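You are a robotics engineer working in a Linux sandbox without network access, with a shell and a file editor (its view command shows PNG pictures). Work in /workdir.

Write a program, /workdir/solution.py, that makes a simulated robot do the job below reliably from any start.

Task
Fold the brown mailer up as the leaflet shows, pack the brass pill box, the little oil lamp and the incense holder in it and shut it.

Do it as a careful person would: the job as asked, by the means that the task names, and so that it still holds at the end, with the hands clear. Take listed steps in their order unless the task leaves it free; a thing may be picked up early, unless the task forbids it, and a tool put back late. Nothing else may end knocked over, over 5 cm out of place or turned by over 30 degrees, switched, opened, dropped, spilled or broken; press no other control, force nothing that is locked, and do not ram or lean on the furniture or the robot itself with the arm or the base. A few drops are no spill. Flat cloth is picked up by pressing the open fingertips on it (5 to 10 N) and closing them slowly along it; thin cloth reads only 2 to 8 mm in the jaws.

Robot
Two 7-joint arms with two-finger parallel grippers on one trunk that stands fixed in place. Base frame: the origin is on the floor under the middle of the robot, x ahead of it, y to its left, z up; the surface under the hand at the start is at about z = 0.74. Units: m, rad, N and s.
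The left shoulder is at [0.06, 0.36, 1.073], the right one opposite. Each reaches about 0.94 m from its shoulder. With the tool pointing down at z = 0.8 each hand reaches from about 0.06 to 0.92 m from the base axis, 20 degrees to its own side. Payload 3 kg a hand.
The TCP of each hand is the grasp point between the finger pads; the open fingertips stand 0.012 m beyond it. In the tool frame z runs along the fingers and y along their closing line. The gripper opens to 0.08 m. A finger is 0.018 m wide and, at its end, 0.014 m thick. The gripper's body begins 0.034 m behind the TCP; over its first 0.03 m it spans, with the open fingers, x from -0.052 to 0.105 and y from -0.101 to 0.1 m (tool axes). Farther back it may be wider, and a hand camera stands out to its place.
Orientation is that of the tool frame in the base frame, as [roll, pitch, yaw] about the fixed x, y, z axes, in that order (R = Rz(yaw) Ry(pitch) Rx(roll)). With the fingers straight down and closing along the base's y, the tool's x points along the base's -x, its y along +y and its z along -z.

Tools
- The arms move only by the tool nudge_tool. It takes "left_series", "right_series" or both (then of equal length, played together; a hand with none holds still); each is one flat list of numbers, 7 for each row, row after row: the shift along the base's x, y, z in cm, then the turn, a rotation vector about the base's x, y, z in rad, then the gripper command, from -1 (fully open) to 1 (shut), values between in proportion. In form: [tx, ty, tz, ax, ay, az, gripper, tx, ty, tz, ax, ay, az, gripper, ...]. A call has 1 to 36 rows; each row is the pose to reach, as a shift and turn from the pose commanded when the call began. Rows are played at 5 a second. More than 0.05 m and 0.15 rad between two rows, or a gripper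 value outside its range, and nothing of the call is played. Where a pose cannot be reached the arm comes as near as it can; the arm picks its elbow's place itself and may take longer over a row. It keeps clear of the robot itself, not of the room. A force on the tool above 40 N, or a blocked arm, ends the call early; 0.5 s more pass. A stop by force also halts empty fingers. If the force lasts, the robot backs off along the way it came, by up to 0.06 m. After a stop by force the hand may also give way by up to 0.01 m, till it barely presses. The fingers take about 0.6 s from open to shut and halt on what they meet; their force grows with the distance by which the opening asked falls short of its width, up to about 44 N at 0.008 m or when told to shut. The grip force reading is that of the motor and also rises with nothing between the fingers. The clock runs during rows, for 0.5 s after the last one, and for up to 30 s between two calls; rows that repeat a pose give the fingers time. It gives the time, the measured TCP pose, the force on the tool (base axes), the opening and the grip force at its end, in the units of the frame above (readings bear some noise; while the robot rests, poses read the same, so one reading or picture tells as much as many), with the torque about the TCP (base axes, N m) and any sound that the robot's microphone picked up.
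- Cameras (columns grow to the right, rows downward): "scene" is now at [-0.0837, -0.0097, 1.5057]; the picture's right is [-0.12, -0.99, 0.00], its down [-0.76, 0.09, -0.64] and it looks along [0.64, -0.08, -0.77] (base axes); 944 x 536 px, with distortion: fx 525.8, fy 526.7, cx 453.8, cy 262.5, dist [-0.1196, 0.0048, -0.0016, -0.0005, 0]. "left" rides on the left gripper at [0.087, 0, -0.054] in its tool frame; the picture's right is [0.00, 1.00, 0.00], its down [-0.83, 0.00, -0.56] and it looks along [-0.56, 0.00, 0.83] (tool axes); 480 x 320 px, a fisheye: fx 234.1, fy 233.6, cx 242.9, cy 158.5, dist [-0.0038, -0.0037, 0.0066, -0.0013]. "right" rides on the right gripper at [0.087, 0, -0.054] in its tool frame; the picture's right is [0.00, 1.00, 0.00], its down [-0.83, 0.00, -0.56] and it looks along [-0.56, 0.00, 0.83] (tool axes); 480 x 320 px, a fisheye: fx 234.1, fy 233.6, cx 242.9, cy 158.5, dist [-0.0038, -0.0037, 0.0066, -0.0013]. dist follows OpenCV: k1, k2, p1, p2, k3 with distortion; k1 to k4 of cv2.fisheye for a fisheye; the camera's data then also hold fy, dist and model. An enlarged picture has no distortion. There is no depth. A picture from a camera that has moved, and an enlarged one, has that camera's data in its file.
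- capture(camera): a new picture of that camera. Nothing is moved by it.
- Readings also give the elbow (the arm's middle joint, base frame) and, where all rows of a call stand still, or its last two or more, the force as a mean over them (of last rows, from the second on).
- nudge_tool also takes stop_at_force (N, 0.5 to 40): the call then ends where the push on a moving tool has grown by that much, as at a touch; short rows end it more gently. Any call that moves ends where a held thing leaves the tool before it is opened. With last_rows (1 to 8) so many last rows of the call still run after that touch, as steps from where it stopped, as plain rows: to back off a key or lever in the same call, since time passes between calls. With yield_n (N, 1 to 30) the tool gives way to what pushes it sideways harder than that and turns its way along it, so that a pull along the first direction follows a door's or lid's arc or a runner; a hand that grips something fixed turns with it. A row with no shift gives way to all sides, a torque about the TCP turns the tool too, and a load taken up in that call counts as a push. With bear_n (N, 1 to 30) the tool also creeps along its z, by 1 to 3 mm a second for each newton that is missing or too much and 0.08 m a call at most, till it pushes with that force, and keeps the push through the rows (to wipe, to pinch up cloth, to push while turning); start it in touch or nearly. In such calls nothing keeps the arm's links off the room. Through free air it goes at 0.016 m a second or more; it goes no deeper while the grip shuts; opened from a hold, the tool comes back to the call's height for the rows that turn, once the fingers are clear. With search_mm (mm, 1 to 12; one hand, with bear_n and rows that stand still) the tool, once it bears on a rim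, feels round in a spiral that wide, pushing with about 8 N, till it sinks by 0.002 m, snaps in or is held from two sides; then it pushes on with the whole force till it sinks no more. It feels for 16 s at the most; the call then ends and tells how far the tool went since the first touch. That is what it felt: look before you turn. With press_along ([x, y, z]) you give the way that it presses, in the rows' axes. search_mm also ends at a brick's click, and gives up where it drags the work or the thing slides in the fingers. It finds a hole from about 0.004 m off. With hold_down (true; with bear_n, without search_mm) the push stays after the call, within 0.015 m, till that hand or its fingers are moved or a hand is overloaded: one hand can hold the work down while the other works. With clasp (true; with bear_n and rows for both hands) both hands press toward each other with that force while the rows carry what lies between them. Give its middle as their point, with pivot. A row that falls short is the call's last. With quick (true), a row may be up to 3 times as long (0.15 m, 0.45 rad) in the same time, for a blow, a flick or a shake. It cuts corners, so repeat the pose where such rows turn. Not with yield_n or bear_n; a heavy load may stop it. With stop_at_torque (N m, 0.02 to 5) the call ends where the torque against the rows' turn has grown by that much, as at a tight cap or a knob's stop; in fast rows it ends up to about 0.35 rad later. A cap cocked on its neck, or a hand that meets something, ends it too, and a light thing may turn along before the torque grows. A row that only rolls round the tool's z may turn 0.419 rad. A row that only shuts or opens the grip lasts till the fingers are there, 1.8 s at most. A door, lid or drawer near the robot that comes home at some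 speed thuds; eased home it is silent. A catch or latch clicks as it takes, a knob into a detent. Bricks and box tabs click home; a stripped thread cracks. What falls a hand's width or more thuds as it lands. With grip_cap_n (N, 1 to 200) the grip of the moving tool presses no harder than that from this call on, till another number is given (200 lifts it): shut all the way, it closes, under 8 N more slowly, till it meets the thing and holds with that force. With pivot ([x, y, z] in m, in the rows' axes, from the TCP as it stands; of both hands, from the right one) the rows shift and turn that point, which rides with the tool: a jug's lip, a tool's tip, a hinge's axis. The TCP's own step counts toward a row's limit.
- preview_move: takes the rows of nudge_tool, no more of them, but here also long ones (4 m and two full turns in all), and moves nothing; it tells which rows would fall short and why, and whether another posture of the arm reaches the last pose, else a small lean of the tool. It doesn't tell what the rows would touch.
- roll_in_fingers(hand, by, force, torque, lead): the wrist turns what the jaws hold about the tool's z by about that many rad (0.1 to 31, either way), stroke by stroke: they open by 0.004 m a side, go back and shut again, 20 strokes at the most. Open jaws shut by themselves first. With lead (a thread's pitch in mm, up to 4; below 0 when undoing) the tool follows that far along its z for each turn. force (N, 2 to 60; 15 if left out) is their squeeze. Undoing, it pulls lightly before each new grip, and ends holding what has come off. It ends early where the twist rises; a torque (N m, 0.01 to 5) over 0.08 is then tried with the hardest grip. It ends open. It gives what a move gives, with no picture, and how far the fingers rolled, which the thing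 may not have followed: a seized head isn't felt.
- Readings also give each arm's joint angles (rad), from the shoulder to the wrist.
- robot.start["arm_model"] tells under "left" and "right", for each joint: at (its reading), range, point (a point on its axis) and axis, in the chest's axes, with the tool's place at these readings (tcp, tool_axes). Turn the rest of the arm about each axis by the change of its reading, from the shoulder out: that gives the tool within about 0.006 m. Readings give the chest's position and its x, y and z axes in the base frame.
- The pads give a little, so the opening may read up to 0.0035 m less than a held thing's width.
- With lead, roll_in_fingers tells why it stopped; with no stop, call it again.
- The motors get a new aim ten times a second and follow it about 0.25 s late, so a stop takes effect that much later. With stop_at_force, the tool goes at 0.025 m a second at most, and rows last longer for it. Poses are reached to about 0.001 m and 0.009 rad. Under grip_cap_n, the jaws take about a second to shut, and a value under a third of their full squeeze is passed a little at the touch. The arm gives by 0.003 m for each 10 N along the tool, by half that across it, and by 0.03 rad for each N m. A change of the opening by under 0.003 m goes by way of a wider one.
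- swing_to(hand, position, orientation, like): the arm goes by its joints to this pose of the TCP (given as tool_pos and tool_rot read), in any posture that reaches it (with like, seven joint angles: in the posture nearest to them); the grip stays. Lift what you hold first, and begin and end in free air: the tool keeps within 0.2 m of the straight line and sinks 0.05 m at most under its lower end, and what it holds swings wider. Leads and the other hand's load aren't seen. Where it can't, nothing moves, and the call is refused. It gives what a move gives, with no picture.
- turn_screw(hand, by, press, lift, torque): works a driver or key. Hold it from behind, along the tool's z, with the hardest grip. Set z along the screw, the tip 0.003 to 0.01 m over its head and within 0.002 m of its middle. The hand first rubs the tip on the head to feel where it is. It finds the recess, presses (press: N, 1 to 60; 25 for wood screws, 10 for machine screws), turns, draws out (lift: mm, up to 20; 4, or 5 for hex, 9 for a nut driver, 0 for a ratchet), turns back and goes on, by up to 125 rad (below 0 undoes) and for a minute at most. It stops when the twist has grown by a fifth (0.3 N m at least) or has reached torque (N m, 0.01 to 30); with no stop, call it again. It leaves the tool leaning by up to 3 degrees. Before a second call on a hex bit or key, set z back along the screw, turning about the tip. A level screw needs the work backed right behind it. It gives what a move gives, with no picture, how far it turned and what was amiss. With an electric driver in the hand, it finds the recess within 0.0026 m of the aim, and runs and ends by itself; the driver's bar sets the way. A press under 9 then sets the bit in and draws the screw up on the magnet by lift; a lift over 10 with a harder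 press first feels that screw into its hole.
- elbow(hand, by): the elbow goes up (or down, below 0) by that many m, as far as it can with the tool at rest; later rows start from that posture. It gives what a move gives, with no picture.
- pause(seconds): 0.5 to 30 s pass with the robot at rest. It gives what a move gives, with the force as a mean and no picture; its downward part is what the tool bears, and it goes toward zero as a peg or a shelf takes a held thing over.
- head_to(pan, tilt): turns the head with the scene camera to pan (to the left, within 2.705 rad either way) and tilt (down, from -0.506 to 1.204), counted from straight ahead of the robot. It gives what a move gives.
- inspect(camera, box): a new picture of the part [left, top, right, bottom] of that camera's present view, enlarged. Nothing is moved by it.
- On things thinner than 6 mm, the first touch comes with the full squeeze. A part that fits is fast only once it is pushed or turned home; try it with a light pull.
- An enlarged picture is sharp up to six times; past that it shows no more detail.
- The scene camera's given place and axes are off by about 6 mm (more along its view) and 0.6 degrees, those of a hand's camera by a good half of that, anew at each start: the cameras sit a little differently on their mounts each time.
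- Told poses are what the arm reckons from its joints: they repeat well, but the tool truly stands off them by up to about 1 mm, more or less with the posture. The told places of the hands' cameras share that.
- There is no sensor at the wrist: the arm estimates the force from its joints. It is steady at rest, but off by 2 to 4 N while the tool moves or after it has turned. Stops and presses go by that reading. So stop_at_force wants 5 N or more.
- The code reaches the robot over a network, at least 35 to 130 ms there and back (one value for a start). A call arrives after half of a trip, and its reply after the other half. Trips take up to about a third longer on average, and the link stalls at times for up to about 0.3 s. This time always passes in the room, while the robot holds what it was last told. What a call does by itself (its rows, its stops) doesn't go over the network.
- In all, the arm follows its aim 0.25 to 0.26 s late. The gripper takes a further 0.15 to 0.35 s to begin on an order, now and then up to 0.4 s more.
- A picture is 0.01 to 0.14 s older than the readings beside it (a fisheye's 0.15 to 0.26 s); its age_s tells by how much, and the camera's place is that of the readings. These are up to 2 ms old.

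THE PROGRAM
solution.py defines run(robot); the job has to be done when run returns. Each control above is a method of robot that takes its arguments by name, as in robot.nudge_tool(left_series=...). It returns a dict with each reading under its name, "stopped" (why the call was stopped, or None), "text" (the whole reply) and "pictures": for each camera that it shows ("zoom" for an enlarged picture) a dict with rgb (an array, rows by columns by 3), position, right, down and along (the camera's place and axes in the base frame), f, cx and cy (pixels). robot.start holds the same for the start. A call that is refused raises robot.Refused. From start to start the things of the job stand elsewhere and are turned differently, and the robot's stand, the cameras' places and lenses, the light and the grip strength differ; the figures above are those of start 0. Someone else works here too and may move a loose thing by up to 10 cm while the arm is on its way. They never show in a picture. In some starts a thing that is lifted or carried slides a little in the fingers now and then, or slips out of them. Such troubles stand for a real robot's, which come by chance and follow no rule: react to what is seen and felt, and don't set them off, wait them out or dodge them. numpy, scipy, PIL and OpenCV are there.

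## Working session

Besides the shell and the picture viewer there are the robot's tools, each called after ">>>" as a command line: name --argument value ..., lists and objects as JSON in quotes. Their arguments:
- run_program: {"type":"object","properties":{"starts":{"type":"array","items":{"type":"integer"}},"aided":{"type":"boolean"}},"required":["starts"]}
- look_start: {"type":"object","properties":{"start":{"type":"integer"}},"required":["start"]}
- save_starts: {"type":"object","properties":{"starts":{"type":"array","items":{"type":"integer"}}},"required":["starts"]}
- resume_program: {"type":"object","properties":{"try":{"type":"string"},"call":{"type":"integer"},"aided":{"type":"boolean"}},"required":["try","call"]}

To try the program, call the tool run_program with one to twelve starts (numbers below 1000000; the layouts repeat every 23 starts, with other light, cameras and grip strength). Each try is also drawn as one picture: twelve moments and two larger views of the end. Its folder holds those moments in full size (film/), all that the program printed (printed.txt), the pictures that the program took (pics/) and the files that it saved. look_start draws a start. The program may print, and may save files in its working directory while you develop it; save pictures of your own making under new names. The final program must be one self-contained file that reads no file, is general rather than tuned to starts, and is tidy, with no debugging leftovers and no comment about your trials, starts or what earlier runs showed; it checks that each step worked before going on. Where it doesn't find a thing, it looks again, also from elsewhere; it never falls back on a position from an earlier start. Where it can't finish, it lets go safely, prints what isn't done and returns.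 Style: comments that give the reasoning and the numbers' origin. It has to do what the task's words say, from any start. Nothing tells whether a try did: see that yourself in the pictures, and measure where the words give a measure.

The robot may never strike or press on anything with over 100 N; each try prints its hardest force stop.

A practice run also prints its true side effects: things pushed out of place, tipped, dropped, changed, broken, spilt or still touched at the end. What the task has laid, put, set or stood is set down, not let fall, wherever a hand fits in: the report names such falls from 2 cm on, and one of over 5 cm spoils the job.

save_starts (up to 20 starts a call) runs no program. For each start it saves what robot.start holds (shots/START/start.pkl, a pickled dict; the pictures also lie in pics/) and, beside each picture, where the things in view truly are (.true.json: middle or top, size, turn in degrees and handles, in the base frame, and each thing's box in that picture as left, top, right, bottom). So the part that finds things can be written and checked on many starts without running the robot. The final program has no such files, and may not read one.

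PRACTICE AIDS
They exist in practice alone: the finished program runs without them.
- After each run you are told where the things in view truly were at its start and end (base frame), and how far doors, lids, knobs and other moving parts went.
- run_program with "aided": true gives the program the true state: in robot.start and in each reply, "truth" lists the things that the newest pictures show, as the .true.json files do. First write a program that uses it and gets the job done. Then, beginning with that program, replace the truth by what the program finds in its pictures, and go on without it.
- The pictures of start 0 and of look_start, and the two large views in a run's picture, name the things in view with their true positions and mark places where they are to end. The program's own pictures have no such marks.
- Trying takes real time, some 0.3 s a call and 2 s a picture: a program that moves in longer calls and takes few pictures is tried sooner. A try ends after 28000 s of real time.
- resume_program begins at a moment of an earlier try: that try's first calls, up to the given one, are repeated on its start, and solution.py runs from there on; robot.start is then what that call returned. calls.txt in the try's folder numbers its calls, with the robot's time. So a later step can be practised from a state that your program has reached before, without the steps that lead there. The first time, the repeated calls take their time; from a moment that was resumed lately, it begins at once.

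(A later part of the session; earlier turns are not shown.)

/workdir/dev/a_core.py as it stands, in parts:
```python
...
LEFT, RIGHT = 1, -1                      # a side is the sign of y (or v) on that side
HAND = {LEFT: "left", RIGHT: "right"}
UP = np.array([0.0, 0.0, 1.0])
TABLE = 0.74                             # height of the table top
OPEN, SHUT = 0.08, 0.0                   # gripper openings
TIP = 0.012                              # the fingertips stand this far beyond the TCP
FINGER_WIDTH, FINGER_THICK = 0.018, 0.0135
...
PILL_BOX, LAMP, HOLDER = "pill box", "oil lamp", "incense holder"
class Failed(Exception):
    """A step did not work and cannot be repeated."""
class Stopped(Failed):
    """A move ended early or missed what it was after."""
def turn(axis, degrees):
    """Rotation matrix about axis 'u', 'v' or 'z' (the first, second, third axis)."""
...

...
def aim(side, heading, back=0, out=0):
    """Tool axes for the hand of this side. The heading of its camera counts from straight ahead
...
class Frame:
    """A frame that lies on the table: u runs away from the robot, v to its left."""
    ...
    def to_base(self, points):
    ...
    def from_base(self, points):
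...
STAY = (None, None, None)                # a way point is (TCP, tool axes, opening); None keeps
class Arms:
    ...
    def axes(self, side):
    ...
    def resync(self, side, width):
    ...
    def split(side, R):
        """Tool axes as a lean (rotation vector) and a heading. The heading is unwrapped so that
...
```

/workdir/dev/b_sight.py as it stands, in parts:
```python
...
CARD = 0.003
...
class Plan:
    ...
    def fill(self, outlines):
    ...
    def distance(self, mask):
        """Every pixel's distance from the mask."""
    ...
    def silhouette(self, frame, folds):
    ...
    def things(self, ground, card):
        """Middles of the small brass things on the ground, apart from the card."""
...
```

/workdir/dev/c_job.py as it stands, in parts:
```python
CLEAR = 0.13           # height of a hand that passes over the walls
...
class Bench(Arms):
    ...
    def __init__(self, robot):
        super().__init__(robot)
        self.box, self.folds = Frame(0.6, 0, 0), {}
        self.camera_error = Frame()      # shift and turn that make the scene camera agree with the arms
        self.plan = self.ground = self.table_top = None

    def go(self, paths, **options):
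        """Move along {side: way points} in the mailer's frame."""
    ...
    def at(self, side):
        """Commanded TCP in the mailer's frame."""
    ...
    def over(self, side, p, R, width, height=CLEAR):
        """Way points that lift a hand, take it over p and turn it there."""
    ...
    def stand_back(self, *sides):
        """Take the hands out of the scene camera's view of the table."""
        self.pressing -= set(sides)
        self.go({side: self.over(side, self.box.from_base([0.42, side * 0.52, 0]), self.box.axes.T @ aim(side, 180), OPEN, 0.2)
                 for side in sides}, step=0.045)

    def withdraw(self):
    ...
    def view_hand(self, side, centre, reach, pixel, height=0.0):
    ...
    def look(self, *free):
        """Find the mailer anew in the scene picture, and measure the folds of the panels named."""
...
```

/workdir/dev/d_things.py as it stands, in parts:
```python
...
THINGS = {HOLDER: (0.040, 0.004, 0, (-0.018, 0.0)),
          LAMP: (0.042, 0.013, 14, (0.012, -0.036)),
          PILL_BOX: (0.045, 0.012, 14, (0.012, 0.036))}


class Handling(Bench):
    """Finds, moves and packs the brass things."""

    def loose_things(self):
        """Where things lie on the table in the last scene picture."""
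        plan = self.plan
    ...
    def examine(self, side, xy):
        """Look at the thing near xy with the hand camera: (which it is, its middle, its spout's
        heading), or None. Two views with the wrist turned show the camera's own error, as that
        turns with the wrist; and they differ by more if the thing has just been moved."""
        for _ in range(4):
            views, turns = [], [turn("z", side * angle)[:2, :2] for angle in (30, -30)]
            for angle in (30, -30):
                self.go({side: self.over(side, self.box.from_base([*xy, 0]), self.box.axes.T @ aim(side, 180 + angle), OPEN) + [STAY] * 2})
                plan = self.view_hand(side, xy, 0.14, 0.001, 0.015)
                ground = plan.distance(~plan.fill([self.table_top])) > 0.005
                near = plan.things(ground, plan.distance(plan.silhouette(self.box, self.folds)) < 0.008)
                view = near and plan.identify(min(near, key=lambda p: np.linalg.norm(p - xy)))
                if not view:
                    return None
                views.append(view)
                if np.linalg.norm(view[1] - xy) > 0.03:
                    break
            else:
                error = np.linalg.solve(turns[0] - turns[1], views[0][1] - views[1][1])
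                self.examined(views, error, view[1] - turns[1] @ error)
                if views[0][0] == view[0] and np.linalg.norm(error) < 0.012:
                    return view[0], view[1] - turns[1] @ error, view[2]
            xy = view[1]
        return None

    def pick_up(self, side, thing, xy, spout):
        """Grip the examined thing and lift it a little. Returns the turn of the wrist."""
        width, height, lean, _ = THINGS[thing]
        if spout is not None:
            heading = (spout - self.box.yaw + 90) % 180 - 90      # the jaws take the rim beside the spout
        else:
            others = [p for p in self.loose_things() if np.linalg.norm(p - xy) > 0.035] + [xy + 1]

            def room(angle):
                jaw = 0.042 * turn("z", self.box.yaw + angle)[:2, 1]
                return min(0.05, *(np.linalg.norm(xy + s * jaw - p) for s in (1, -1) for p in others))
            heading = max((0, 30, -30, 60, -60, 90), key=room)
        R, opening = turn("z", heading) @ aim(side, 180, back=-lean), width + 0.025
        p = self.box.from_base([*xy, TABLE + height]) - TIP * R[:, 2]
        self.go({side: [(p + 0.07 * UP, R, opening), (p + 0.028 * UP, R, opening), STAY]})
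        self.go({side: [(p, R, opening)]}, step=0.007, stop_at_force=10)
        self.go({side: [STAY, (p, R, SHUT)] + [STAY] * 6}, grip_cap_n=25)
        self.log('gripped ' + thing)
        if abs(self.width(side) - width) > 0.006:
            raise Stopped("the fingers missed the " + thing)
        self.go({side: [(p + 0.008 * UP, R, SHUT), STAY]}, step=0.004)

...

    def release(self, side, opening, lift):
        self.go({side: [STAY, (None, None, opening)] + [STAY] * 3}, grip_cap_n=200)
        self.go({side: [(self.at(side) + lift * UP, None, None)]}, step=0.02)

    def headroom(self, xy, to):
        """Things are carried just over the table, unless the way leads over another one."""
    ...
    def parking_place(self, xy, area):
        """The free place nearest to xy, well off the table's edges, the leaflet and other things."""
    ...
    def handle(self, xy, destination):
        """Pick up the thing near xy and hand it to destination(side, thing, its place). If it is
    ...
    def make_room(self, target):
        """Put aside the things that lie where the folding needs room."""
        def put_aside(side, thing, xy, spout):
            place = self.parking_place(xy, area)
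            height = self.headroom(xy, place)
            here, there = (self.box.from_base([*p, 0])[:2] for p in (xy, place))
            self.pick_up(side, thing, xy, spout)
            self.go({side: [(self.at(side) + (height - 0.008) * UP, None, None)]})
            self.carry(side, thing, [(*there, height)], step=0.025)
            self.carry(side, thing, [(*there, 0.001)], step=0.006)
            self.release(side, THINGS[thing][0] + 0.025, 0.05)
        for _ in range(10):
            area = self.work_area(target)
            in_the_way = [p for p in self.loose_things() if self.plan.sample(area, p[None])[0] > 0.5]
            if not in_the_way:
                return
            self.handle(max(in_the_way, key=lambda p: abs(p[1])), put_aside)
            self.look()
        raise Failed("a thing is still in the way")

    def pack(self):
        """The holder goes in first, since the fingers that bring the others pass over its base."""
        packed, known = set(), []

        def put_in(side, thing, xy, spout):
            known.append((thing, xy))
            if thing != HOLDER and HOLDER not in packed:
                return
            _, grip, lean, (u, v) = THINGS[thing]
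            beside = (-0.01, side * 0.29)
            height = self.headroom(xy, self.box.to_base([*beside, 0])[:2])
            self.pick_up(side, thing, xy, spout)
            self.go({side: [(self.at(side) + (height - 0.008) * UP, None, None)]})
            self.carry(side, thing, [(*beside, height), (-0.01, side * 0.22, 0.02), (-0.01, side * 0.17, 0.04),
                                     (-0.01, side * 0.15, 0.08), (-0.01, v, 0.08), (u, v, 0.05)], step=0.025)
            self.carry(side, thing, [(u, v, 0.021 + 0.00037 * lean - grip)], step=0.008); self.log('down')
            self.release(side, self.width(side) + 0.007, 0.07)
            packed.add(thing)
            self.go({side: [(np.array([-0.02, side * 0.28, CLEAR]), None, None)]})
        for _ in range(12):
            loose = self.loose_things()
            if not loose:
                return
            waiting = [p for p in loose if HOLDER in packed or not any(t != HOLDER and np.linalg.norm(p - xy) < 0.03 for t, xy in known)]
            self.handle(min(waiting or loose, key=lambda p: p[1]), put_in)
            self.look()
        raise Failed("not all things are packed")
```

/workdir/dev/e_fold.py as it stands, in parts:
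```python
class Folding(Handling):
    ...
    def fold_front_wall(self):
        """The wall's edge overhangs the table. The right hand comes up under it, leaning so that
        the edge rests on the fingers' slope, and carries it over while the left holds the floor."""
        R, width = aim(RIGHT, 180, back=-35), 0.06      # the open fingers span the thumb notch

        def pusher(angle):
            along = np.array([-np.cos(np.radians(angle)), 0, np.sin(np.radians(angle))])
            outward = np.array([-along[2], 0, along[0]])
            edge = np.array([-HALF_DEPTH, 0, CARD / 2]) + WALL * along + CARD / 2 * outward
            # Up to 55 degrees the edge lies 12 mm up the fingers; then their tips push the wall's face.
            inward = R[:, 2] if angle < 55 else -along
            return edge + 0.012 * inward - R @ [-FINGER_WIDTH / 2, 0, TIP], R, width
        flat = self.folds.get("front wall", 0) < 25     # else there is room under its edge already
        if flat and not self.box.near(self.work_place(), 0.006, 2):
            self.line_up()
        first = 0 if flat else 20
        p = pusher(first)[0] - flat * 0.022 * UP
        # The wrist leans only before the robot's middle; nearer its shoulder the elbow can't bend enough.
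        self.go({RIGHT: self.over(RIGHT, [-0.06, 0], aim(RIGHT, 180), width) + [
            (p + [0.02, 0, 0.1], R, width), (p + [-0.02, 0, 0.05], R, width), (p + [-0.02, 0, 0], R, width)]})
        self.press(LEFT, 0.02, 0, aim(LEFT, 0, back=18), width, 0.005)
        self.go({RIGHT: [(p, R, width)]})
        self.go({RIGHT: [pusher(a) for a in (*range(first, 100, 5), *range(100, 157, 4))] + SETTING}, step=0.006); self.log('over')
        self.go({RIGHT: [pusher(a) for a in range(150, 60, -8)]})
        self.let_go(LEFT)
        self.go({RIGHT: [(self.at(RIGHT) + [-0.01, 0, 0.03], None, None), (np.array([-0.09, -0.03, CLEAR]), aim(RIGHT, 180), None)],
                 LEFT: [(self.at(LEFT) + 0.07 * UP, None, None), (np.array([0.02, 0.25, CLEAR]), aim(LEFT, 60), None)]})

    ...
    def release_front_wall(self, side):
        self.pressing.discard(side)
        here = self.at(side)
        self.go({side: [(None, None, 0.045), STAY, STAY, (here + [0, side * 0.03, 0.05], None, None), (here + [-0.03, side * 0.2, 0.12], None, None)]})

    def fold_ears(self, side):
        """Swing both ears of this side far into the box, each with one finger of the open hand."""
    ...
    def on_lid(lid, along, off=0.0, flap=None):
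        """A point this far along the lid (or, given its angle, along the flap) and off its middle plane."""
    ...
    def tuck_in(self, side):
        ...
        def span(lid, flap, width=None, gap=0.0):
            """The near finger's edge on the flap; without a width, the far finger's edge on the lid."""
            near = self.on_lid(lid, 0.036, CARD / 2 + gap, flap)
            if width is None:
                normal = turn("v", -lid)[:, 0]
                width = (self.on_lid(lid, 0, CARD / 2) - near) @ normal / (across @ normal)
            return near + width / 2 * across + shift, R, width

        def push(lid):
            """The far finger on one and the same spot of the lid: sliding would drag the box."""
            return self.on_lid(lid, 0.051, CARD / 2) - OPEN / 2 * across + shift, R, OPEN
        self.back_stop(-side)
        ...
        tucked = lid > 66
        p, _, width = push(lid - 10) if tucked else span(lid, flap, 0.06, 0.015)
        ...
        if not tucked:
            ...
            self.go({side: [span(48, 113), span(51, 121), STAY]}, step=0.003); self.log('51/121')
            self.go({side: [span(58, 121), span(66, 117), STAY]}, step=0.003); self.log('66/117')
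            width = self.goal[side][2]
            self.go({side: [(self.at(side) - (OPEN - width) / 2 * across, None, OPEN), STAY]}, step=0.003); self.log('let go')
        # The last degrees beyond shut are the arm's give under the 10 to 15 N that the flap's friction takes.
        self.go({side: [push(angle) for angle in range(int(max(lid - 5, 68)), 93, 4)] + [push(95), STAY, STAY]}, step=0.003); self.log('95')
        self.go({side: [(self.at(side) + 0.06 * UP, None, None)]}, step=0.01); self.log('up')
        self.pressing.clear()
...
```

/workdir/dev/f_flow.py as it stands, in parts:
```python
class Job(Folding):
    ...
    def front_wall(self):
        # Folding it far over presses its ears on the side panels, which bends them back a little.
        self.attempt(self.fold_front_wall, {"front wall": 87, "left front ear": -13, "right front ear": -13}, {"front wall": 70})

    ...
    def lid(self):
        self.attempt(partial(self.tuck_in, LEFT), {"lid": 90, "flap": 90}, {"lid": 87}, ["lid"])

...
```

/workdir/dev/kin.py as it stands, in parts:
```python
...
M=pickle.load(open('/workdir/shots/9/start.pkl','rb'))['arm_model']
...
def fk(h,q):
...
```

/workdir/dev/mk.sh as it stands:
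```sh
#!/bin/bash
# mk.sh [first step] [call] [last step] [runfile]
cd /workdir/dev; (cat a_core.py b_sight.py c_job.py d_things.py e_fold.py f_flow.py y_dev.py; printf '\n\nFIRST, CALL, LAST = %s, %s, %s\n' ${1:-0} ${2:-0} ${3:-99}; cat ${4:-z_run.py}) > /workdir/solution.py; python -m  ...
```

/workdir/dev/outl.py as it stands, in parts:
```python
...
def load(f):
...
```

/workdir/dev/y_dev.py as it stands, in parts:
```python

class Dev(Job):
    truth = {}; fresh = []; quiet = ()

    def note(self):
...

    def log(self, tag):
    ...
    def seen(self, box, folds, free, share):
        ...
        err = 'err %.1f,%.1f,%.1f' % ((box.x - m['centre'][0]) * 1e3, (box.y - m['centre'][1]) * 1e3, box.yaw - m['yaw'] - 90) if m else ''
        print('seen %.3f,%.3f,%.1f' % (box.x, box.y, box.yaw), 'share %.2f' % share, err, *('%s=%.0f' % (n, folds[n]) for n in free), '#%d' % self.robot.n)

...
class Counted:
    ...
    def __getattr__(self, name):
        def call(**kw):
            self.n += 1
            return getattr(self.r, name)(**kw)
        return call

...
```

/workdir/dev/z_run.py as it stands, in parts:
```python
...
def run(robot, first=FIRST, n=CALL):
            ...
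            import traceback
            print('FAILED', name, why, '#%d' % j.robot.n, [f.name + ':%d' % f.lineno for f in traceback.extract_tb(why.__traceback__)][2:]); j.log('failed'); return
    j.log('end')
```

```bash
cd /workdir; head -61 runs/054_start0/printed.txt | cut -c1-170; echo; tail -14 runs/054_start21/printed.txt | cut -c1-170; ls runs/054_start0 | head -20; grep -n -i "force\|stop" runs/054_start0/calls.txt | head
```

```text
== lining up the blank #0
seen 0.612,-0.003,-2.6 share 0.08 err 35.8,49.7,27.4 #3
seen 0.578,-0.056,-30.1 share 0.97 err 1.6,-3.1,-0.1 #3
exam pill box True [0.589, 0.256] cam [4.6, -1.4] err [-0.2, 1.0]
gripped pill box | l F1,0,-1 w43 r F1,-1,0 w80 | box -3,2 y0  #10
seen 0.578,-0.056,-30.1 share 0.97 err 1.6,-3.2,-0.1 #18
seen 0.579,-0.056,-29.5 share 0.56 err 3.1,-2.8,0.5 #20
z [np.float64(1.4), np.float64(1.7)] | l F-1,2,0 w0 r F0,-3,1 w0 | box -1,0 y0  #24
seen 0.495,-0.002,-1.4 share 0.79 err 2.1,-2.2,-0.4 #27
seen 0.498,-0.001,-0.9 share 0.32 err 5.1,-0.5,0.1 #30
z [np.float64(1.6), np.float64(2.2)] | l F-1,3,0 w0 r F2,-4,0 w0 | box -2,0 y-1  #34
seen 0.491,-0.000,-0.0 share 0.77 err 0.8,-0.3,-0.0 #37
== the front wall #38
over | l F9,0,3 w60 r F-6,-4,12 w60 | box 1,-1 y0  fw=152 lfe=-48 rfe=-48 #45
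seen 0.494,-0.000,0.4 share 0.89 err 1.2,0.7,0.4 front wall=55 #50
over | l F6,2,5 w60 r F-10,-4,14 w60 | box 0,-1 y0  #56
seen 0.495,-0.000,0.4 share 0.90 err 1.2,-0.1,0.4 front wall=55 #61
over | l F5,2,6 w60 r F-11,-5,14 w60 | box 0,-1 y0  #67
seen 0.496,-0.000,0.5 share 0.96 err 1.4,0.6,0.5 front wall=77 #72
== the back wall #72
peg | l F4,2,-3 w3 r F0,-1,2 w0 | box 0,1 y2 t17 fw=106 lfe=-26 rfe=-26 rlw=4 #78
100 | l F0,2,13 w60 r F2,-1,3 w0 | box -2,3 y3  bw=94 fw=91 lfe=-23 lid=7 rlw=14 #82
over | l F-2,1,19 w74 r F1,1,5 w0 | box -3,3 y3  lbe=-2 rbe=-2 rlw=11 #88
seen 0.493,0.003,3.1 share 0.86 err 0.5,0.5,0.1 back wall=79 #92
== the ears #92
fe | l F0,1,1 w79 r F-3,-5,2 w3 | box 0,0 y0  lfe=141 #98
be | l F-2,6,2 w79 r F-4,-5,3 w3 | box 2,-2 y-1 t1 bw=91 lbe=128 lfe=83 #102
fe | l F2,1,1 w3 r F0,-1,1 w80 | box -1,1 y0  lbe=75 rfe=139 rlw=6 #110
be | l F3,1,0 w3 r F0,1,1 w80 | box 0,1 y0  bw=78 rbe=126 rfe=81 #114
seen 0.494,0.003,3.5 share 0.84 err 0.7,0.4,0.5 back wall=76 left back ear=77 right back ear=75 #118
from left {'left front ear': 80, 'right front ear': 80} | l F2,0,-2 w80 r F-1,-2,1 w80 | box -1,0 y-1  bw=75 lid=1 #120
== the right wall #120
hooked | l F3,2,-2 w3 r F0,2,0 w0 | box 0,0 y-1  bw=73 rbe=74 riw=7 row=13 rwt=8 #127
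95 | l F3,1,1 w3 r F1,0,2 w0 | box -1,0 y-1  rbe=90 rfe=90 row=90 #129
seen 0.494,0.005,3.7 share 0.82 err 0.0,0.8,-0.3 right side wall=48 back wall=72 #133
55 | l F2,0,2 w3 r F-1,-5,1 w36 | box 0,0 y0  rbe=94 riw=20 rwt=37 #139
propped | l F5,1,-1 w0 r F0,-2,3 w36 | box -2,3 y1  bw=90 lid=5 rbe=90 riw=18 rlw=3 tf=3 #142
135 | l F3,1,-3 w0 r F-2,-2,0 w36 | box -4,-4 y4  lid=2 riw=44 rwt=99 #143
pinch | l F4,0,-2 w0 r F-3,-1,4 w9 | box 0,0 y0  fw=87 lid=5 riw=112 rwt=68 #144
grip 7 | l F3,0,-2 w0 r F-4,-5,21 w10 | box 0,0 y0  riw=100 rwt=81 heard: click, click #145
grip 5 | l F4,0,-2 w0 r F-4,-4,21 w10 | box 0,0 y0  riw=91 rwt=89 #146
free | l F2,0,-4 w0 r F-2,-2,0 w34 | box 0,0 y0  lid=1 #149
seen 0.492,0.006,3.5 share 0.83 err -1.6,0.6,-0.5 right side wall=88 #151
== the left wall #151
hooked | l F-3,0,3 w0 r F-3,-2,2 w3 | box 0,-2 y0  fw=90 liw=8 low=12 lwt=9 #158
95 | l F-2,1,4 w0 r F-2,-4,0 w3 | box 0,-2 y0  lbe=90 lfe=90 liw=6 low=90 lwt=7 #160
seen 0.493,0.005,4.2 share 0.90 err 0.0,-0.3,0.2 left side wall=49 back wall=86 #164
55 | l F0,2,3 w36 r F-2,-6,4 w3 | box 1,-1 y0  liw=20 lwt=38 #170
propped | l F-1,-1,4 w36 r F-3,-3,1 w0 | box -1,-3 y-1  liw=17 lid=6 #173
135 | l F-1,0,4 w36 r F-3,-2,0 w0 | box -6,4 y-6  liw=43 lwt=99 lid=2 #174
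pinch | l F-2,-2,5 w9 r F-2,-4,0 w0 | box 1,-1 y-1  fw=87 liw=119 lwt=61 lid=7 #175
grip 7 | l F0,0,1 w10 r F-2,-4,0 w0 | box 2,-1 y0 t1 liw=97 lwt=83 heard: click, click #176
grip 5 | l F-5,0,22 w10 r F-3,-3,0 w0 | box 3,-2 y0  liw=94 lwt=86 lid=8 #177
free | l F0,-1,0 w34 r F-3,-3,-1 w0 | box 3,-1 y0  lid=1 #180
seen 0.496,0.004,4.6 share 0.99 err -0.0,-0.5,0.6 left side wall=88 #182
== packing #182
exam incense holder True [0.576, -0.481] cam [-4.1, 2.4] err [0.3, 0.7]
gripped incense holder | l F1,1,1 w78 r F0,-1,0 w39 | box 0,0 y-1  #189
down | l F0,-1,1 w78 r F0,-1,-1 w39 | box 0,0 y-1  #193
seen 0.496,0.004,4.3 share 1.00 err -0.2,0.1,0.3 #198
exam oil lamp False [0.499, -0.422] cam [-3.5, 1.3] err [3.8, 3.0]

exam incense holder True [0.84, -0.16] cam [-1.9, 0.9] err [-1.1, 0.3]
trying again: a pose is out of reach
seen 0.596,-0.065,24.0 share 0.82 err -0.2,-0.6,0.0 #83
exam incense holder True [0.84, -0.16] cam [-1.9, 1.4] err [-1.3, -0.2]
trying again: a pose is out of reach
seen 0.596,-0.064,23.9 share 0.84 err -0.1,0.1,-0.1 #93
exam incense holder True [0.84, -0.16] cam [-1.5, 1.6] err [-1.3, -0.4]
trying again: a pose is out of reach
seen 0.596,-0.064,23.9 share 0.84 err 0.1,0.1,-0.1 #103
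exam incense holder True [0.84, -0.16] cam [-1.7, 1.3] err [-1.2, -0.1]
trying again: a pose is out of reach
seen 0.597,-0.065,24.0 share 0.83 err 0.6,-0.8,0.0 #113
FAILED lining up the blank a thing is still in the way #113 ['line_up:708', 'make_room:634']
failed | l F-2,0,3 w80 r F0,1,2 w79 | box 0,1 y0  #113
calls.txt
film
film.png
pics
printed.txt
solution.py
```

```bash
cd /workdir/dev; cat > reach.py <<'E'
import sys, pickle, numpy as np, traceback
src=''.join(open(f).read() for f in 'a_core.py b_sight.py c_job.py d_things.py e_fold.py f_flow.py'.split())
exec(src)
import kin
q=np.array(kin.M['right']['at']); 
for q4 in (3.037,0.467):
    q[3]=q4; print('wrist distance at q4',q4, np.linalg.norm(kin.fk('right',q)[2][4]-[0.06,-0.36,1.073]).round(3))
class Mock(Job):
    def log(self,*a): pass
    def width(self,side): return 0.003
    def play(self, paths, step=0.035, **o):
        paths = {**{side: [STAY] for side in self.pressing}, **paths}
        rows=self.rows(paths,step)
        for s,r in rows.items():
            ds=[]
            for p,R,w in r:
                f=p-0.207*R[:,2]-[0.06,s*0.36,1.073]; par=f@R[:,2]; perp=np.sqrt(f@f-par**2)
                ds.append(np.hypot(perp-0.088,par))
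            if min(ds)<LIM or max(ds)>0.68:
                fr=[f.name+':%d'%f.lineno for f in traceback.extract_stack() if f.filename=='<string>' and f.name!='go']
                print('  ',HAND[s],'%.3f %.3f'%(min(ds),max(ds)),'row',int(np.argmin(ds)),'of',len(ds),fr, r[int(np.argmin(ds))][0].round(3))
            self.goal[s]=r[-1]
        self.reading=dict(self.reading,text='click click')
class Rb: start=pickle.load(open('/workdir/shots/7/start.pkl','rb'))
LIM=float(sys.argv[2]) if len(sys.argv)>2 else 0.28
j=Mock(Rb()); j.box=Frame(float(sys.argv[1]),0,0); j.work_place=lambda: j.box
def do(f,*a,**folds):
    j.stand_back(LEFT,RIGHT); f(*a); j.stand_back(LEFT,RIGHT); j.folds.update({k.replace('_',' '):v for k,v in folds.items()})
do(j.fold_front_wall); do(j.fold_back_wall); do(lambda:(j.fold_ears(LEFT),j.fold_ears(RIGHT)))
do(j.raise_side_wall,RIGHT,right_side_wall=48); do(j.lock_side_wall,RIGHT); do(j.raise_side_wall,LEFT,left_side_wall=48); do(j.lock_side_wall,LEFT)
do(j.fold_wing,LEFT); do(j.fold_wing,RIGHT); do(j.fold_flap,LEFT,flap=52); do(j.tuck_in,LEFT)
E
python reach.py 0.444 0.29
```

```text
wrist distance at q4 3.037 0.212
wrist distance at q4 0.467 0.719
   right 0.265 0.396 row 6 of 26 ['fold_front_wall:737'] [ 0.406 -0.325  0.914]
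   right 0.258 0.362 row 10 of 17 ['stand_back:430'] [ 0.394 -0.324  0.94 ]
   left 0.262 0.379 row 6 of 20 ['fold_back_wall:782', 'pinch_front_wall:756'] [0.404 0.324 0.912]
   right 0.252 0.315 row 9 of 20 ['fold_ears:830', 'hold_front_wall:803', 'pinch_front_wall:756'] [ 0.396 -0.25   0.898]
   left 0.239 0.315 row 7 of 15 ['fold_ears:832'] [0.377 0.29  0.895]
   left 0.277 0.351 row 0 of 55 ['fold_ears:833'] [0.355 0.161 0.793]
   left 0.264 0.362 row 15 of 27 ['fold_ears:837'] [0.421 0.202 0.85 ]
   left 0.276 0.319 row 9 of 10 ['fold_ears:839'] [0.425 0.19  0.844]
   right 0.210 0.316 row 10 of 11 ['fold_ears:840', 'release_front_wall:811'] [ 0.358 -0.27   0.909]
   left 0.260 0.310 row 9 of 32 ['fold_ears:830', 'hold_front_wall:803', 'pinch_front_wall:756'] [0.41 0.15 0.87]
   right 0.210 0.278 row 2 of 19 ['fold_ears:832'] [ 0.357 -0.255  0.904]
   right 0.277 0.351 row 0 of 55 ['fold_ears:833'] [ 0.355 -0.161  0.793]
   right 0.264 0.362 row 15 of 27 ['fold_ears:837'] [ 0.421 -0.202  0.85 ]
   right 0.276 0.319 row 9 of 10 ['fold_ears:839'] [ 0.425 -0.19   0.844]
   left 0.210 0.316 row 10 of 11 ['fold_ears:840', 'release_front_wall:811'] [0.358 0.27  0.909]
   left 0.211 0.315 row 0 of 23 ['stand_back:430'] [0.358 0.27  0.919]
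   right 0.251 0.315 row 3 of 23 ['stand_back:430'] [ 0.425 -0.207  0.94 ]
   left 0.252 0.315 row 9 of 20 ['raise_side_wall:852', 'hold_front_wall:803', 'pinch_front_wall:756'] [0.396 0.25  0.898]
   right 0.264 0.315 row 18 of 24 ['raise_side_wall:856'] [ 0.432 -0.28   0.874]
   right 0.274 0.291 row 7 of 40 ['raise_side_wall:860'] [ 0.431 -0.172  0.844]
   right 0.267 0.287 row 7 of 8 ['raise_side_wall:861'] [ 0.431 -0.236  0.845]
   left 0.210 0.316 row 10 of 11 ['raise_side_wall:862', 'release_front_wall:811'] [0.358 0.27  0.909]
   left 0.211 0.315 row 0 of 22 ['stand_back:430'] [0.358 0.27  0.919]
   right 0.254 0.315 row 2 of 22 ['stand_back:430'] [ 0.431 -0.236  0.94 ]
   left 0.252 0.315 row 9 of 20 ['lock_side_wall:881', 'hold_front_wall:803', 'pinch_front_wall:756'] [0.396 0.25  0.898]
   right 0.265 0.315 row 6 of 12 ['lock_side_wall:883'] [ 0.435 -0.335  0.9  ]
   right 0.286 0.323 row 0 of 13 ['lock_side_wall:884'] [ 0.442 -0.235  0.828]
   left 0.210 0.316 row 10 of 11 ['lock_side_wall:888', 'release_front_wall:811'] [0.358 0.27  0.909]
   left 0.234 0.515 row 0 of 13 ['lock_side_wall:891'] [0.381 0.247 0.915]
   right 0.278 0.357 row 7 of 8 ['lock_side_wall:918'] [ 0.442 -0.245  0.898]
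   right 0.271 0.315 row 5 of 16 ['stand_back:430'] [ 0.435 -0.337  0.94 ]
   right 0.253 0.320 row 9 of 20 ['raise_side_wall:852', 'hold_front_wall:803', 'pinch_front_wall:756'] [ 0.396 -0.238  0.898]
   left 0.264 0.315 row 18 of 24 ['raise_side_wall:856'] [0.432 0.28  0.874]
   left 0.274 0.291 row 7 of 40 ['raise_side_wall:860'] [0.431 0.172 0.844]
   left 0.267 0.287 row 7 of 8 ['raise_side_wall:861'] [0.431 0.236 0.845]
   right 0.210 0.327 row 10 of 11 ['raise_side_wall:862', 'release_front_wall:811'] [ 0.358 -0.25   0.909]
   left 0.254 0.315 row 2 of 22 ['stand_back:430'] [0.431 0.236 0.94 ]
   right 0.211 0.315 row 0 of 22 ['stand_back:430'] [ 0.358 -0.25   0.919]
   right 0.253 0.320 row 9 of 20 ['lock_side_wall:881', 'hold_front_wall:803', 'pinch_front_wall:756'] [ 0.396 -0.238  0.898]
   left 0.265 0.315 row 6 of 12 ['lock_side_wall:883'] [0.435 0.335 0.9  ]
   left 0.286 0.323 row 0 of 13 ['lock_side_wall:884'] [0.442 0.235 0.828]
   right 0.210 0.327 row 10 of 11 ['lock_side_wall:888', 'release_front_wall:811'] [ 0.358 -0.25   0.909]
   right 0.235 0.515 row 0 of 13 ['lock_side_wall:891'] [ 0.381 -0.234  0.915]
   left 0.278 0.357 row 7 of 8 ['lock_side_wall:918'] [0.442 0.245 0.898]
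   left 0.271 0.315 row 5 of 16 ['stand_back:430'] [0.435 0.337 0.94 ]
   left 0.264 0.420 row 13 of 20 ['stand_back:430'] [0.416 0.333 0.94 ]
```

```bash
cd /workdir/dev; cp -r /workdir/dev /workdir/dev_bak_0440; python - <<'E'
import re
def sub(f,a,b,n=1):
    s=open(f).read(); assert s.count(a)>=1,(f,a); assert n!=1 or s.count(a)==1,(f,a,s.count(a)); open(f,'w').write(s.replace(a,b))
# exits
sub('e_fold.py','''        self.go({side: [(None, None, 0.045), STAY, STAY, (here + [0, side * 0.03, 0.05], None, None), (here + [-0.03, side * 0.2, 0.12], None, None)]})''',
'''        # The wrist stands up on the way out, or it would come too near its own shoulder.
        self.go({side: [(None, None, 0.045), STAY, STAY, (here + [0, side * 0.03, 0.05], None, None),
                        (here + [0, side * 0.2, 0.1], aim(side, 90), None)]})''')
sub('e_fold.py','*range(100, 157, 4))]','*range(102, 155, 4))]')
sub('f_flow.py','{"front wall": 87, "left front ear": -13, "right front ear": -13}, {"front wall": 70})','{"front wall": 87, "left front ear": -18, "right front ear": -18}, {"front wall": 50})')
sub('f_flow.py','{"lid": 87}','{"lid": 80}')
# tuck
sub('e_fold.py','''            near = self.on_lid(lid, 0.036, CARD / 2 + gap, flap)
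''','''            # The finger slides up the flap as that sinks, so as to stay 5 mm above the front wall.
            near = self.on_lid(lid, min(0.036, self.on_lid(lid, 0, flap=flap)[2] - 0.071), CARD / 2 + gap, flap)
''')
sub('e_fold.py','self.on_lid(lid, 0.051, CARD / 2) - OPEN','self.on_lid(lid, 0.053, CARD / 2) - OPEN')
sub('e_fold.py','''            self.go({side: [span(58, 121), span(66, 117), STAY]}, step=0.003); self.log('66/117')
            width = self.goal[side][2]
            self.go({side: [(self.at(side) - (OPEN - width) / 2 * across, None, OPEN), STAY]}, step=0.003); self.log('let go')
''','''            self.go({side: [span(58, 121), span(66, 117), span(72, 113), STAY]}, step=0.003); self.log('72/113')
            self.go({side: [push(73), STAY]}, step=0.002); self.log('let go')
''')
sub('e_fold.py','range(int(max(lid - 5, 68)), 93, 4)','range(int(lid - 5) if tucked else 77, 93, 4)')
# stand back
sub('c_job.py','''        self.go({side: self.over(side, self.box.from_base([0.42, side * 0.52, 0]), self.box.axes.T @ aim(side, 180), OPEN, 0.2)
                 for side in sides}, step=0.045)
''','''        places = {side: np.array([0.42, side * 0.52, TABLE + 0.2]) for side in sides}
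        try:
            self.go({side: self.over(side, self.box.from_base(p), self.box.axes.T @ aim(side, 180), OPEN, 0.2)
                     for side, p in places.items()}, step=0.045)
        except Stopped:                  # from an awkward posture, only a way by the joints leads out
            for side, p in places.items():
                self.reading = self.robot.swing_to(hand=HAND[side], position=p.tolist(), orientation=[np.pi, 0, np.pi],
                                                   like=self.robot.start[HAND[side] + "_joint angles"])
                self.resync(side, self.goal[side][2])
''')
# things
sub('d_things.py','''          PILL_BOX: (0.045, 0.012, 14, (0.012, 0.036))}
''','''          PILL_BOX: (0.045, 0.012, 14, (0.012, 0.036))}
REACH = 0.77           # of an upright hand on the table, from under its shoulder
WRIST = 0.22           # from the fingertips to the middle of the wrist


def from_shoulder(side, xy):
    return xy - np.array([0.06, side * 0.36])
''')
sub('d_things.py','''            for angle in (30, -30):
                self.go({side: self.over(side, self.box.from_base([*xy, 0]),''','''            arm = from_shoulder(side, xy)
            station = xy - arm * max(0, 1 - REACH / np.linalg.norm(arm))
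            for angle in (30, -30):
                self.go({side: self.over(side, self.box.from_base([*station, 0]),''')
sub('d_things.py','np.linalg.norm(error) < 0.012','np.linalg.norm(error) < 0.009')
s=open('d_things.py').read()
a=s.index('    def pick_up('); b=s.index('    def release(')
s=s[:a]+'''    def pick_up(self, side, thing, xy, spout, to):
        """Grip the examined thing and lift it for the way to the given place. Returns how high."""
        width, height, lean, _ = THINGS[thing]
        beyond = np.linalg.norm(from_shoulder(side, xy)) - REACH
        if beyond > 0:
            # Leaning reaches farther; at 22 degrees the hand camera would touch the table.
            lean = np.clip(np.degrees(beyond / WRIST) + 2, lean, 20)
            height = max(height, 0.003 + FINGER_WIDTH / 2 * np.radians(lean))
        if spout is not None:
            heading = (spout - self.box.yaw + 90) % 180 - 90      # the jaws take the rim beside the spout
        else:
            others = [p for p in self.loose_things() if np.linalg.norm(p - xy) > 0.035] + [xy + 1]

            def room(angle):
                jaw = 0.042 * turn("z", self.box.yaw + angle)[:2, 1]
                return min(0.05, *(np.linalg.norm(xy + s * jaw - p) for s in (1, -1) for p in others))
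            angles = (-self.box.yaw,) if beyond > 0 else (0, 30, -30, 60, -60, 90)
            heading = max(angles, key=room)
        R, opening = turn("z", heading) @ aim(side, 180, back=-lean), width + 0.025
        p = self.box.from_base([*xy, TABLE + height]) - TIP * R[:, 2]
        self.go({side: [(p + 0.07 * UP, R, opening), (p + 0.028 * UP, R, opening), STAY]})
        self.go({side: [(p, R, opening)]}, step=0.007, stop_at_force=10)
        self.go({side: [STAY, (p, R, SHUT)] + [STAY] * 6}, grip_cap_n=25); self.log('gripped ' + thing)
        if abs(self.width(side) - width) > 0.006:
            raise Stopped("the fingers missed the " + thing)
        self.hold = height, lean
        lift = self.headroom(xy, to)
        self.go({side: [(p + 0.008 * UP, R, SHUT), STAY, (p + lift * UP, R, SHUT)]}, step=0.004)
        return lift

    def carry(self, side, places, **options):
        """Take the held thing through these (u, v, height of its foot), turning the wrist straight."""
        height, lean = self.hold
        R = aim(side, 180, back=-lean)
        self.go({side: [(np.array([u, v, z + height]) - TIP * R[:, 2], R, SHUT) for u, v, z in places]}, **options)

'''+s[b:]
a=s.index('        def put_aside('); b=s.index('        for _ in range(10):')
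s=s[:a]+'''        def put_aside(side, thing, xy, spout):
            place = self.parking_place(xy, area)
            u, v, _ = self.box.from_base([*place, 0])
            lift = self.pick_up(side, thing, xy, spout, place)
            self.carry(side, [(u, v, lift)], step=0.025)
            self.carry(side, [(u, v, 0.001)], step=0.006)
            self.release(side, THINGS[thing][0] + 0.025, 0.05)
'''+s[b:]
a=s.index('    def pack(')
s=s[:a]+'''    def hidden_things(self):
        """Search the table from above with the hand cameras, which also see behind the mailer."""
        places = []
        for side in HAND:
            self.go({side: self.over(side, [0.1, side * 0.3], aim(side, 150), OPEN, 0.3) + [STAY] * 2})
            plan = self.view_hand(side, self.box.to_base([0.2, side * 0.3, 0]), 0.45, 0.002)
            places += plan.things(plan.distance(~plan.fill([self.table_top])) > 0.008, plan.silhouette(self.box, self.folds))
            self.stand_back(side)
        return places

    def pack(self):
        """The holder goes in first, since the fingers that bring the others pass over its base."""
        packed, known = set(), []

        def put_in(side, thing, xy, spout):
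            known.append((thing, xy))
            packed.discard(thing)
            if thing != HOLDER and HOLDER not in packed and len(known) < 6:
                return
            u, v = THINGS[thing][3]
            beside = (-0.01, side * 0.29)
            lift = self.pick_up(side, thing, xy, spout, self.box.to_base([*beside, 0])[:2])
            # A thing may slip, so it stays low until it has to pass over the wall.
            self.carry(side, [(*beside, lift), (-0.01, side * 0.22, 0.02), (-0.01, side * 0.17, 0.04),
                              (-0.01, side * 0.15, 0.078)], step=0.025)
            packed.add(thing)            # from here on, what slips falls into the box or is seen again
            self.carry(side, [(-0.01, v, 0.078), (u, v, 0.05)], step=0.025)
            height, lean = self.hold
            self.carry(side, [(u, v, 0.021 + 0.00037 * lean - height)], step=0.008); self.log('down')
            self.release(side, self.width(side) + 0.007, 0.07)
            self.go({side: [(np.array([-0.02, side * 0.28, CLEAR]), None, None)]})
        for _ in range(12):
            loose = self.loose_things() or (len(packed) < len(THINGS) and self.hidden_things())
            if not loose:
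                break
            waiting = [p for p in loose if HOLDER in packed or not any(t != HOLDER and np.linalg.norm(p - xy) < 0.03 for t, xy in known)]
            self.handle(min(waiting or loose, key=lambda p: p[1]), put_in)
            self.look("lid")
        if loose or len(packed) < len(THINGS):
            raise Failed("not all things are found and packed")
'''
open('d_things.py','w').write(s)
sub('c_job.py','''        self.plan = self.ground = self.table_top = None
''','''        self.plan = self.ground = self.table_top = None
        self.hold = None                 # how a thing is held: (height of the fingertips on it, lean)
''')
# dev log to file
s=open('y_dev.py').read()
s=s.replace('''class Dev(Job):''','''import builtins


def print(*a):
    with open('log.txt', 'a') as f: builtins.print(*a, file=f)


class Dev(Job):''')
s=s.replace('''*('%s=%.0f' % (n, folds[n]) for n in free), '#%d' % self.robot.n)''','''*('%s=%.0f' % (n, folds[n]) for n in free), '#%d' % self.robot.n, 'q', [round(self.reading[h + '_joint angles'][i], 1) for h in ('left', 'right') for i in (0, 2)])''')
s=s.replace('''            return getattr(self.r, name)(**kw)
''','''            r = getattr(self.r, name)(**kw)
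            if r.get('stopped') or 'out of reach' in r.get('text', ''): print('!! #%d' % self.n, name, r.get('stopped'), [l[:200] for l in r['text'].split('\\n') if 'reach' in l])
            return r
''')
open('y_dev.py','w').write(s)
s=open('z_run.py').read()
s=s.replace("-13","-18").replace("j.log('failed'); return","j.log('failed'); builtins.print('FAILED', name, why); return").replace("    j.log('end')","    j.log('end'); builtins.print('done')")
open('z_run.py','w').write(s)
E
python reach.py 0.444 0.245; python reach.py 0.55 0.2; ./mk.sh
```

```text
wrist distance at q4 3.037 0.212
wrist distance at q4 0.467 0.719
   left 0.239 0.315 row 7 of 15 ['fold_ears:868'] [0.377 0.29  0.895]
wrist distance at q4 3.037 0.212
wrist distance at q4 0.467 0.719
```

>>> run_program --starts '[1,2,3,4,5,6,7,8,10,11,18,21]' --aided true

```text
start 1: the program ran to its end; ended at 42 s after 23 calls; force stops 1, the hardest at 40 N; side effects: mailer right back ear is still touched; mailer right side is still touched; picture: runs/055_start1/film.png
truly, at the start (base frame, m): brown mailer middle [0.517, -0.133, 0.741], turned -103.0 degrees; brass pill box middle [0.74, 0.131, 0.751], turned -74.0 degrees; brown mailer inside top [0.521, -0.134, 0.743], turned -103.0 degrees; little oil lamp middle [0.628, -0.457, 0.75], turned -168.0 degrees; incense holder middle [0.757, -0.34, 0.751], turned -7.0 degrees; brown mailer left wall top middle [0.553, 0.027, 0.741], turned to 0.0 degrees (shut 90.0, open 0.0); brown mailer left outer wall middle [0.546, -0.007, 0.741], turned to -0.0 degrees (shut 90.0, open 0.0); brown mailer left inner wall middle [0.561, 0.061, 0.741], turned to 0.0 degrees (shut 90.0, open 0.0); brown mailer left front ear middle [0.459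, 0.003, 0.741], turned to -0.0 degrees (shut 90.0, open 0.0); brown mailer right inner wall middle [0.473, -0.328, 0.741], turned to 0.0 degrees (shut 90.0, open 0.0); brown mailer left back ear middle [0.628, -0.035, 0.741], turned to 0.0 degrees (shut 90.0, open 0.0); brown mailer right wall top middle [0.481, -0.294, 0.741], turned to 0.0 degrees (shut 90.0, open 0.0); brown mailer right back ear middle [0.575, -0.269, 0.741], turned to 0.0 degrees (shut 90.0, open 0.0); brown mailer right outer wall middle [0.489, -0.26, 0.741], turned to -0.0 degrees (shut 90.0, open 0.0); brown mailer front wall middle [0.431, -0.114, 0.741], turned to 0.0 degrees (shut 90.0, open 0.0); brown mailer right lid wing middle [0.663, -0.279, 0.741], turned to 0.0 degrees (shut 90.0, open 0.0)
truly, at the end (base frame, m): brown mailer middle [0.517, -0.134, 0.741], turned -103.0 degrees; brass pill box middle [0.74, 0.329, 0.751], turned -74.0 degrees; brown mailer inside top [0.521, -0.135, 0.743], turned -103.0 degrees; little oil lamp middle [0.628, -0.457, 0.75], turned -168.0 degrees; incense holder middle [0.757, -0.34, 0.751], turned -7.0 degrees; brown mailer left front ear middle [0.46, 0.002, 0.741], turned to 0.0 degrees (shut 90.0, open 0.0); brown mailer right back ear middle [0.575, -0.271, 0.742], turned to -0.0 degrees (shut 90.0, open 0.0); brown mailer right wall top middle [0.48, -0.295, 0.742], turned to 0.4 degrees (shut 90.0, open 0.0); brown mailer right outer wall middle [0.488, -0.261, 0.742], turned to -0.0 degrees (shut 90.0, open 0.0); brown mailer right inner wall middle [0.473, -0.329, 0.742], turned to -0.1 degrees (shut 90.0, open 0.0); brown mailer left wall top middle [0.554, 0.026, 0.741], turned to -0.0 degrees (shut 90.0, open 0.0); brown mailer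 left outer wall middle [0.546, -0.008, 0.741], turned to 0.0 degrees (shut 90.0, open 0.0); brown mailer left inner wall middle [0.562, 0.06, 0.741], turned to -0.0 degrees (shut 90.0, open 0.0); brown mailer right lid wing middle [0.663, -0.281, 0.742], turned to 0.0 degrees (shut 90.0, open 0.0); brown mailer right front ear middle [0.406, -0.232, 0.742], turned to 0.0 degrees (shut 90.0, open 0.0); brown mailer back wall middle [0.603, -0.154, 0.742], turned to 0.0 degrees (shut 90.0, open 0.0)
truly, parts that move: brown mailer left wall top turns from 90 (shut) to 0 (open) degrees: 0 at the start, 0 to 0 on the way, -0 at the end; brown mailer left outer wall turns from 90 (shut) to 0 (open) degrees: -0 at the start, -0 to -0 on the way, 0 at the end; brown mailer left inner wall turns from 90 (shut) to 0 (open) degrees: 0 at the start, 0 to 0 on the way, -0 at the end; brown mailer left front ear turns from 90 (shut) to 0 (open) degrees: -0 at the start, -0.1 to -0 on the way, 0 at the end; brown mailer right inner wall turns from 90 (shut) to 0 (open) degrees: 0 at the start, -0.1 to 0 on the way, -0.1 at the end; brown mailer left back ear turns from 90 (shut) to 0 (open) degrees: 0 at the start, 0 to 0 on the way, 0 at the end; brown mailer right wall top turns from 90 (shut) to 0 (open) degrees: 0 at the start, 0 to 0.4 on the way, 0.4 at the end; brown mailer right back ear turns from 90 (shut) to 0 (open) degrees: 0 at the start, 0 to 0 on the way, -0 at the end
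FAILED lining up the blank stopped in row 3 (right hand): the force on the tool passed its limit at 40 N (the readings are from after the stop); the commanded pose is now the measured one

start 2: the program ran to its end; ended at 590 s after 191 calls; force stops 0; side effects: none; picture: runs/055_start2/film.png
truly, at the start (base frame, m): brown mailer middle [0.559, 0.051, 0.741], turned -92.0 degrees; brass pill box middle [0.521, 0.329, 0.751], turned 59.0 degrees; brown mailer inside top [0.563, 0.051, 0.743], turned -92.0 degrees; little oil lamp middle [0.717, -0.139, 0.75], turned -138.0 degrees; incense holder middle [0.607, -0.264, 0.751], turned -165.0 degrees; brown mailer right inner wall middle [0.553, -0.148, 0.741], turned to 0.0 degrees (shut 90.0, open 0.0); brown mailer left back ear middle [0.649, 0.169, 0.741], turned to 0.0 degrees (shut 90.0, open 0.0); brown mailer left wall top middle [0.563, 0.216, 0.741], turned to 0.0 degrees (shut 90.0, open 0.0); brown mailer left inner wall middle [0.564, 0.25, 0.741], turned to 0.0 degrees (shut 90.0, open 0.0); brown mailer left outer wall middle [0.562, 0.181, 0.741], turned to -0.0 degrees (shut 90.0, open 0.0); brown mailer right wall top middle [0.554, -0.113, 0.741], turned to 0.0 degrees (shut 90.0, open 0.0); brown mailer left lid wing middle [0.736, 0.157, 0.741], turned to 0.0 degrees (shut 90.0, open 0.0); brown mailer right outer wall middle [0.555, -0.079, 0.741], turned to -0.0 degrees (shut 90.0, open 0.0); brown mailer left front ear middle [0.475, 0.174, 0.741], turned to -0.0 degrees (shut 90.0, open 0.0); brown mailer right back ear middle [0.642, -0.071, 0.741], turned to 0.0 degrees (shut 90.0, open 0.0); brown mailer back wall middle [0.647, 0.049, 0.741], turned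 to -0.0 degrees (shut 90.0, open 0.0)
truly, at the end (base frame, m): brown mailer middle [0.495, 0.001, 0.741], turned -91.0 degrees; brass pill box middle [0.561, 0.348, 0.751], turned 59.0 degrees; brown mailer inside top [0.499, 0.001, 0.743], turned -91.0 degrees; little oil lamp middle [0.715, -0.328, 0.75], turned -91.0 degrees; incense holder middle [0.607, -0.329, 0.751], turned -165.0 degrees; brown mailer left lid wing middle [0.596, 0.11, 0.852], turned to 1.1 degrees (shut 90.0, open 0.0); brown mailer tuck flap middle [0.625, 0.0, 0.928], turned to -0.0 degrees (shut 90.0, open 0.0); brown mailer lid middle [0.595, 0.0, 0.851], turned to 0.1 degrees (shut 90.0, open 0.0); brown mailer left back ear middle [0.542, 0.102, 0.778], turned to 74.9 degrees (shut 90.0, open 0.0); brown mailer left front ear middle [0.463, 0.1, 0.773], turned to 81.6 degrees (shut 90.0, open 0.0); brown mailer left wall top middle [0.498, 0.166, 0.742], turned to -0.3 degrees (shut 90.0, open 0.0); brown mailer left outer wall middle [0.497, 0.131, 0.742], turned to 0.1 degrees (shut 90.0, open 0.0); brown mailer left inner wall middle [0.498, 0.2, 0.742], turned to 0.3 degrees (shut 90.0, open 0.0); brown mailer back wall middle [0.563, 0.0, 0.771], turned to 68.6 degrees (shut 90.0, open 0.0); brown mailer front wall middle [0.437, 0.002, 0.773], turned to 86.3 degrees (shut 90.0, open 0.0); brown mailer right lid wing middle [0.591, -0.11, 0.853], turned to 6.0 degrees (shut 90.0, open 0.0)
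truly, parts that move: brown mailer right inner wall turns from 90 (shut) to 0 (open) degrees: 0 at the start, 0 to 0 on the way, -0 at the end; brown mailer left back ear turns from 90 (shut) to 0 (open) degrees: 0 at the start, -2.1 to 127.8 on the way, 74.9 at the end; brown mailer left wall top turns from 90 (shut) to 0 (open) degrees: 0 at the start, -0.5 to 0.8 on the way, -0.3 at the end; brown mailer left inner wall turns from 90 (shut) to 0 (open) degrees: 0 at the start, 0 to 0.6 on the way, 0.3 at the end; brown mailer left outer wall turns from 90 (shut) to 0 (open) degrees: -0 at the start, -0 to 1.9 on the way, 0.1 at the end; brown mailer right wall top turns from 90 (shut) to 0 (open) degrees: 0 at the start, 0 to 0 on the way, -0 at the end; brown mailer left lid wing turns from 90 (shut) to 0 (open) degrees: 0 at the start, 0 to 1.3 on the way, 1.1 at the end; brown mailer right outer wall turns from 90 (shut) to 0 (open) degrees: -0 at the start, -0 to 0.4 on the way, 0 at the end
FAILED the ears it springs back or is missed

start 3: the program ran to its end; ended at 841 s after 298 calls; force stops 1, the hardest at 40 N; side effects: none; picture: runs/055_start3/film.png
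truly, at the start (base frame, m): brown mailer middle [0.561, -0.122, 0.741], turned -70.0 degrees; brass pill box middle [0.594, 0.328, 0.751], turned -45.0 degrees; brown mailer inside top [0.564, -0.121, 0.743], turned -70.0 degrees; little oil lamp middle [0.72, -0.328, 0.75], turned 99.0 degrees; incense holder middle [0.565, -0.364, 0.751], turned -134.0 degrees; brown mailer left lid wing middle [0.686, 0.042, 0.741], turned to 0.0 degrees (shut 90.0, open 0.0); brown mailer left back ear middle [0.6, 0.02, 0.741], turned to 0.0 degrees (shut 90.0, open 0.0); brown mailer left inner wall middle [0.492, 0.064, 0.741], turned to 0.0 degrees (shut 90.0, open 0.0); brown mailer left wall top middle [0.503, 0.032, 0.741], turned to 0.0 degrees (shut 90.0, open 0.0); brown mailer left outer wall middle [0.516, 0.0, 0.741], turned to -0.0 degrees (shut 90.0, open 0.0); brown mailer right inner wall middle [0.63, -0.309, 0.741], turned to 0.0 degrees (shut 90.0, open 0.0); brown mailer right front ear middle [0.521, -0.265, 0.741], turned to -0.0 degrees (shut 90.0, open 0.0); brown mailer right wall top middle [0.618, -0.277, 0.741], turned to 0.0 degrees (shut 90.0, open 0.0); brown mailer lid middle [0.724, -0.062, 0.741], turned to -0.0 degrees (shut 90.0, open 0.0); brown mailer right outer wall middle [0.606, -0.244, 0.741], turned to -0.0 degrees (shut 90.0, open 0.0); brown mailer back wall middle [0.643, -0.092, 0.741], turned to -0.0 degrees (shut 90.0, open 0.0)
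truly, at the end (base frame, m): brown mailer left wall top middle [0.526, 0.099, 0.805], turned to 86.0 degrees (shut 90.0, open 0.0); brown mailer left lid wing middle [0.527, 0.089, 0.779], turned to 92.8 degrees (shut 90.0, open 0.0); brown mailer left outer wall middle [0.526, 0.102, 0.773], turned to 89.6 degrees (shut 90.0, open 0.0); brown mailer left inner wall middle [0.526, 0.095, 0.774], turned to 93.3 degrees (shut 90.0, open 0.0); brown mailer lid middle [0.528, 0.003, 0.802], turned to 91.2 degrees (shut 90.0, open 0.0); brown mailer back wall middle [0.584, 0.004, 0.773], turned to 91.2 degrees (shut 90.0, open 0.0); brown mailer tuck flap middle [0.474, 0.002, 0.772], turned to 88.4 degrees (shut 90.0, open 0.0); brown mailer front wall middle [0.471, 0.002, 0.773], turned to 87.9 degrees (shut 90.0, open 0.0); brown mailer right wall top middle [0.53, -0.092, 0.805], turned to 88.3 degrees (shut 90.0, open 0.0); brown mailer right inner wall middle [0.53, -0.088, 0.774], turned to 91.1 degrees (shut 90.0, open 0.0); brown mailer right outer wall middle [0.53, -0.095, 0.773], turned to 89.6 degrees (shut 90.0, open 0.0)
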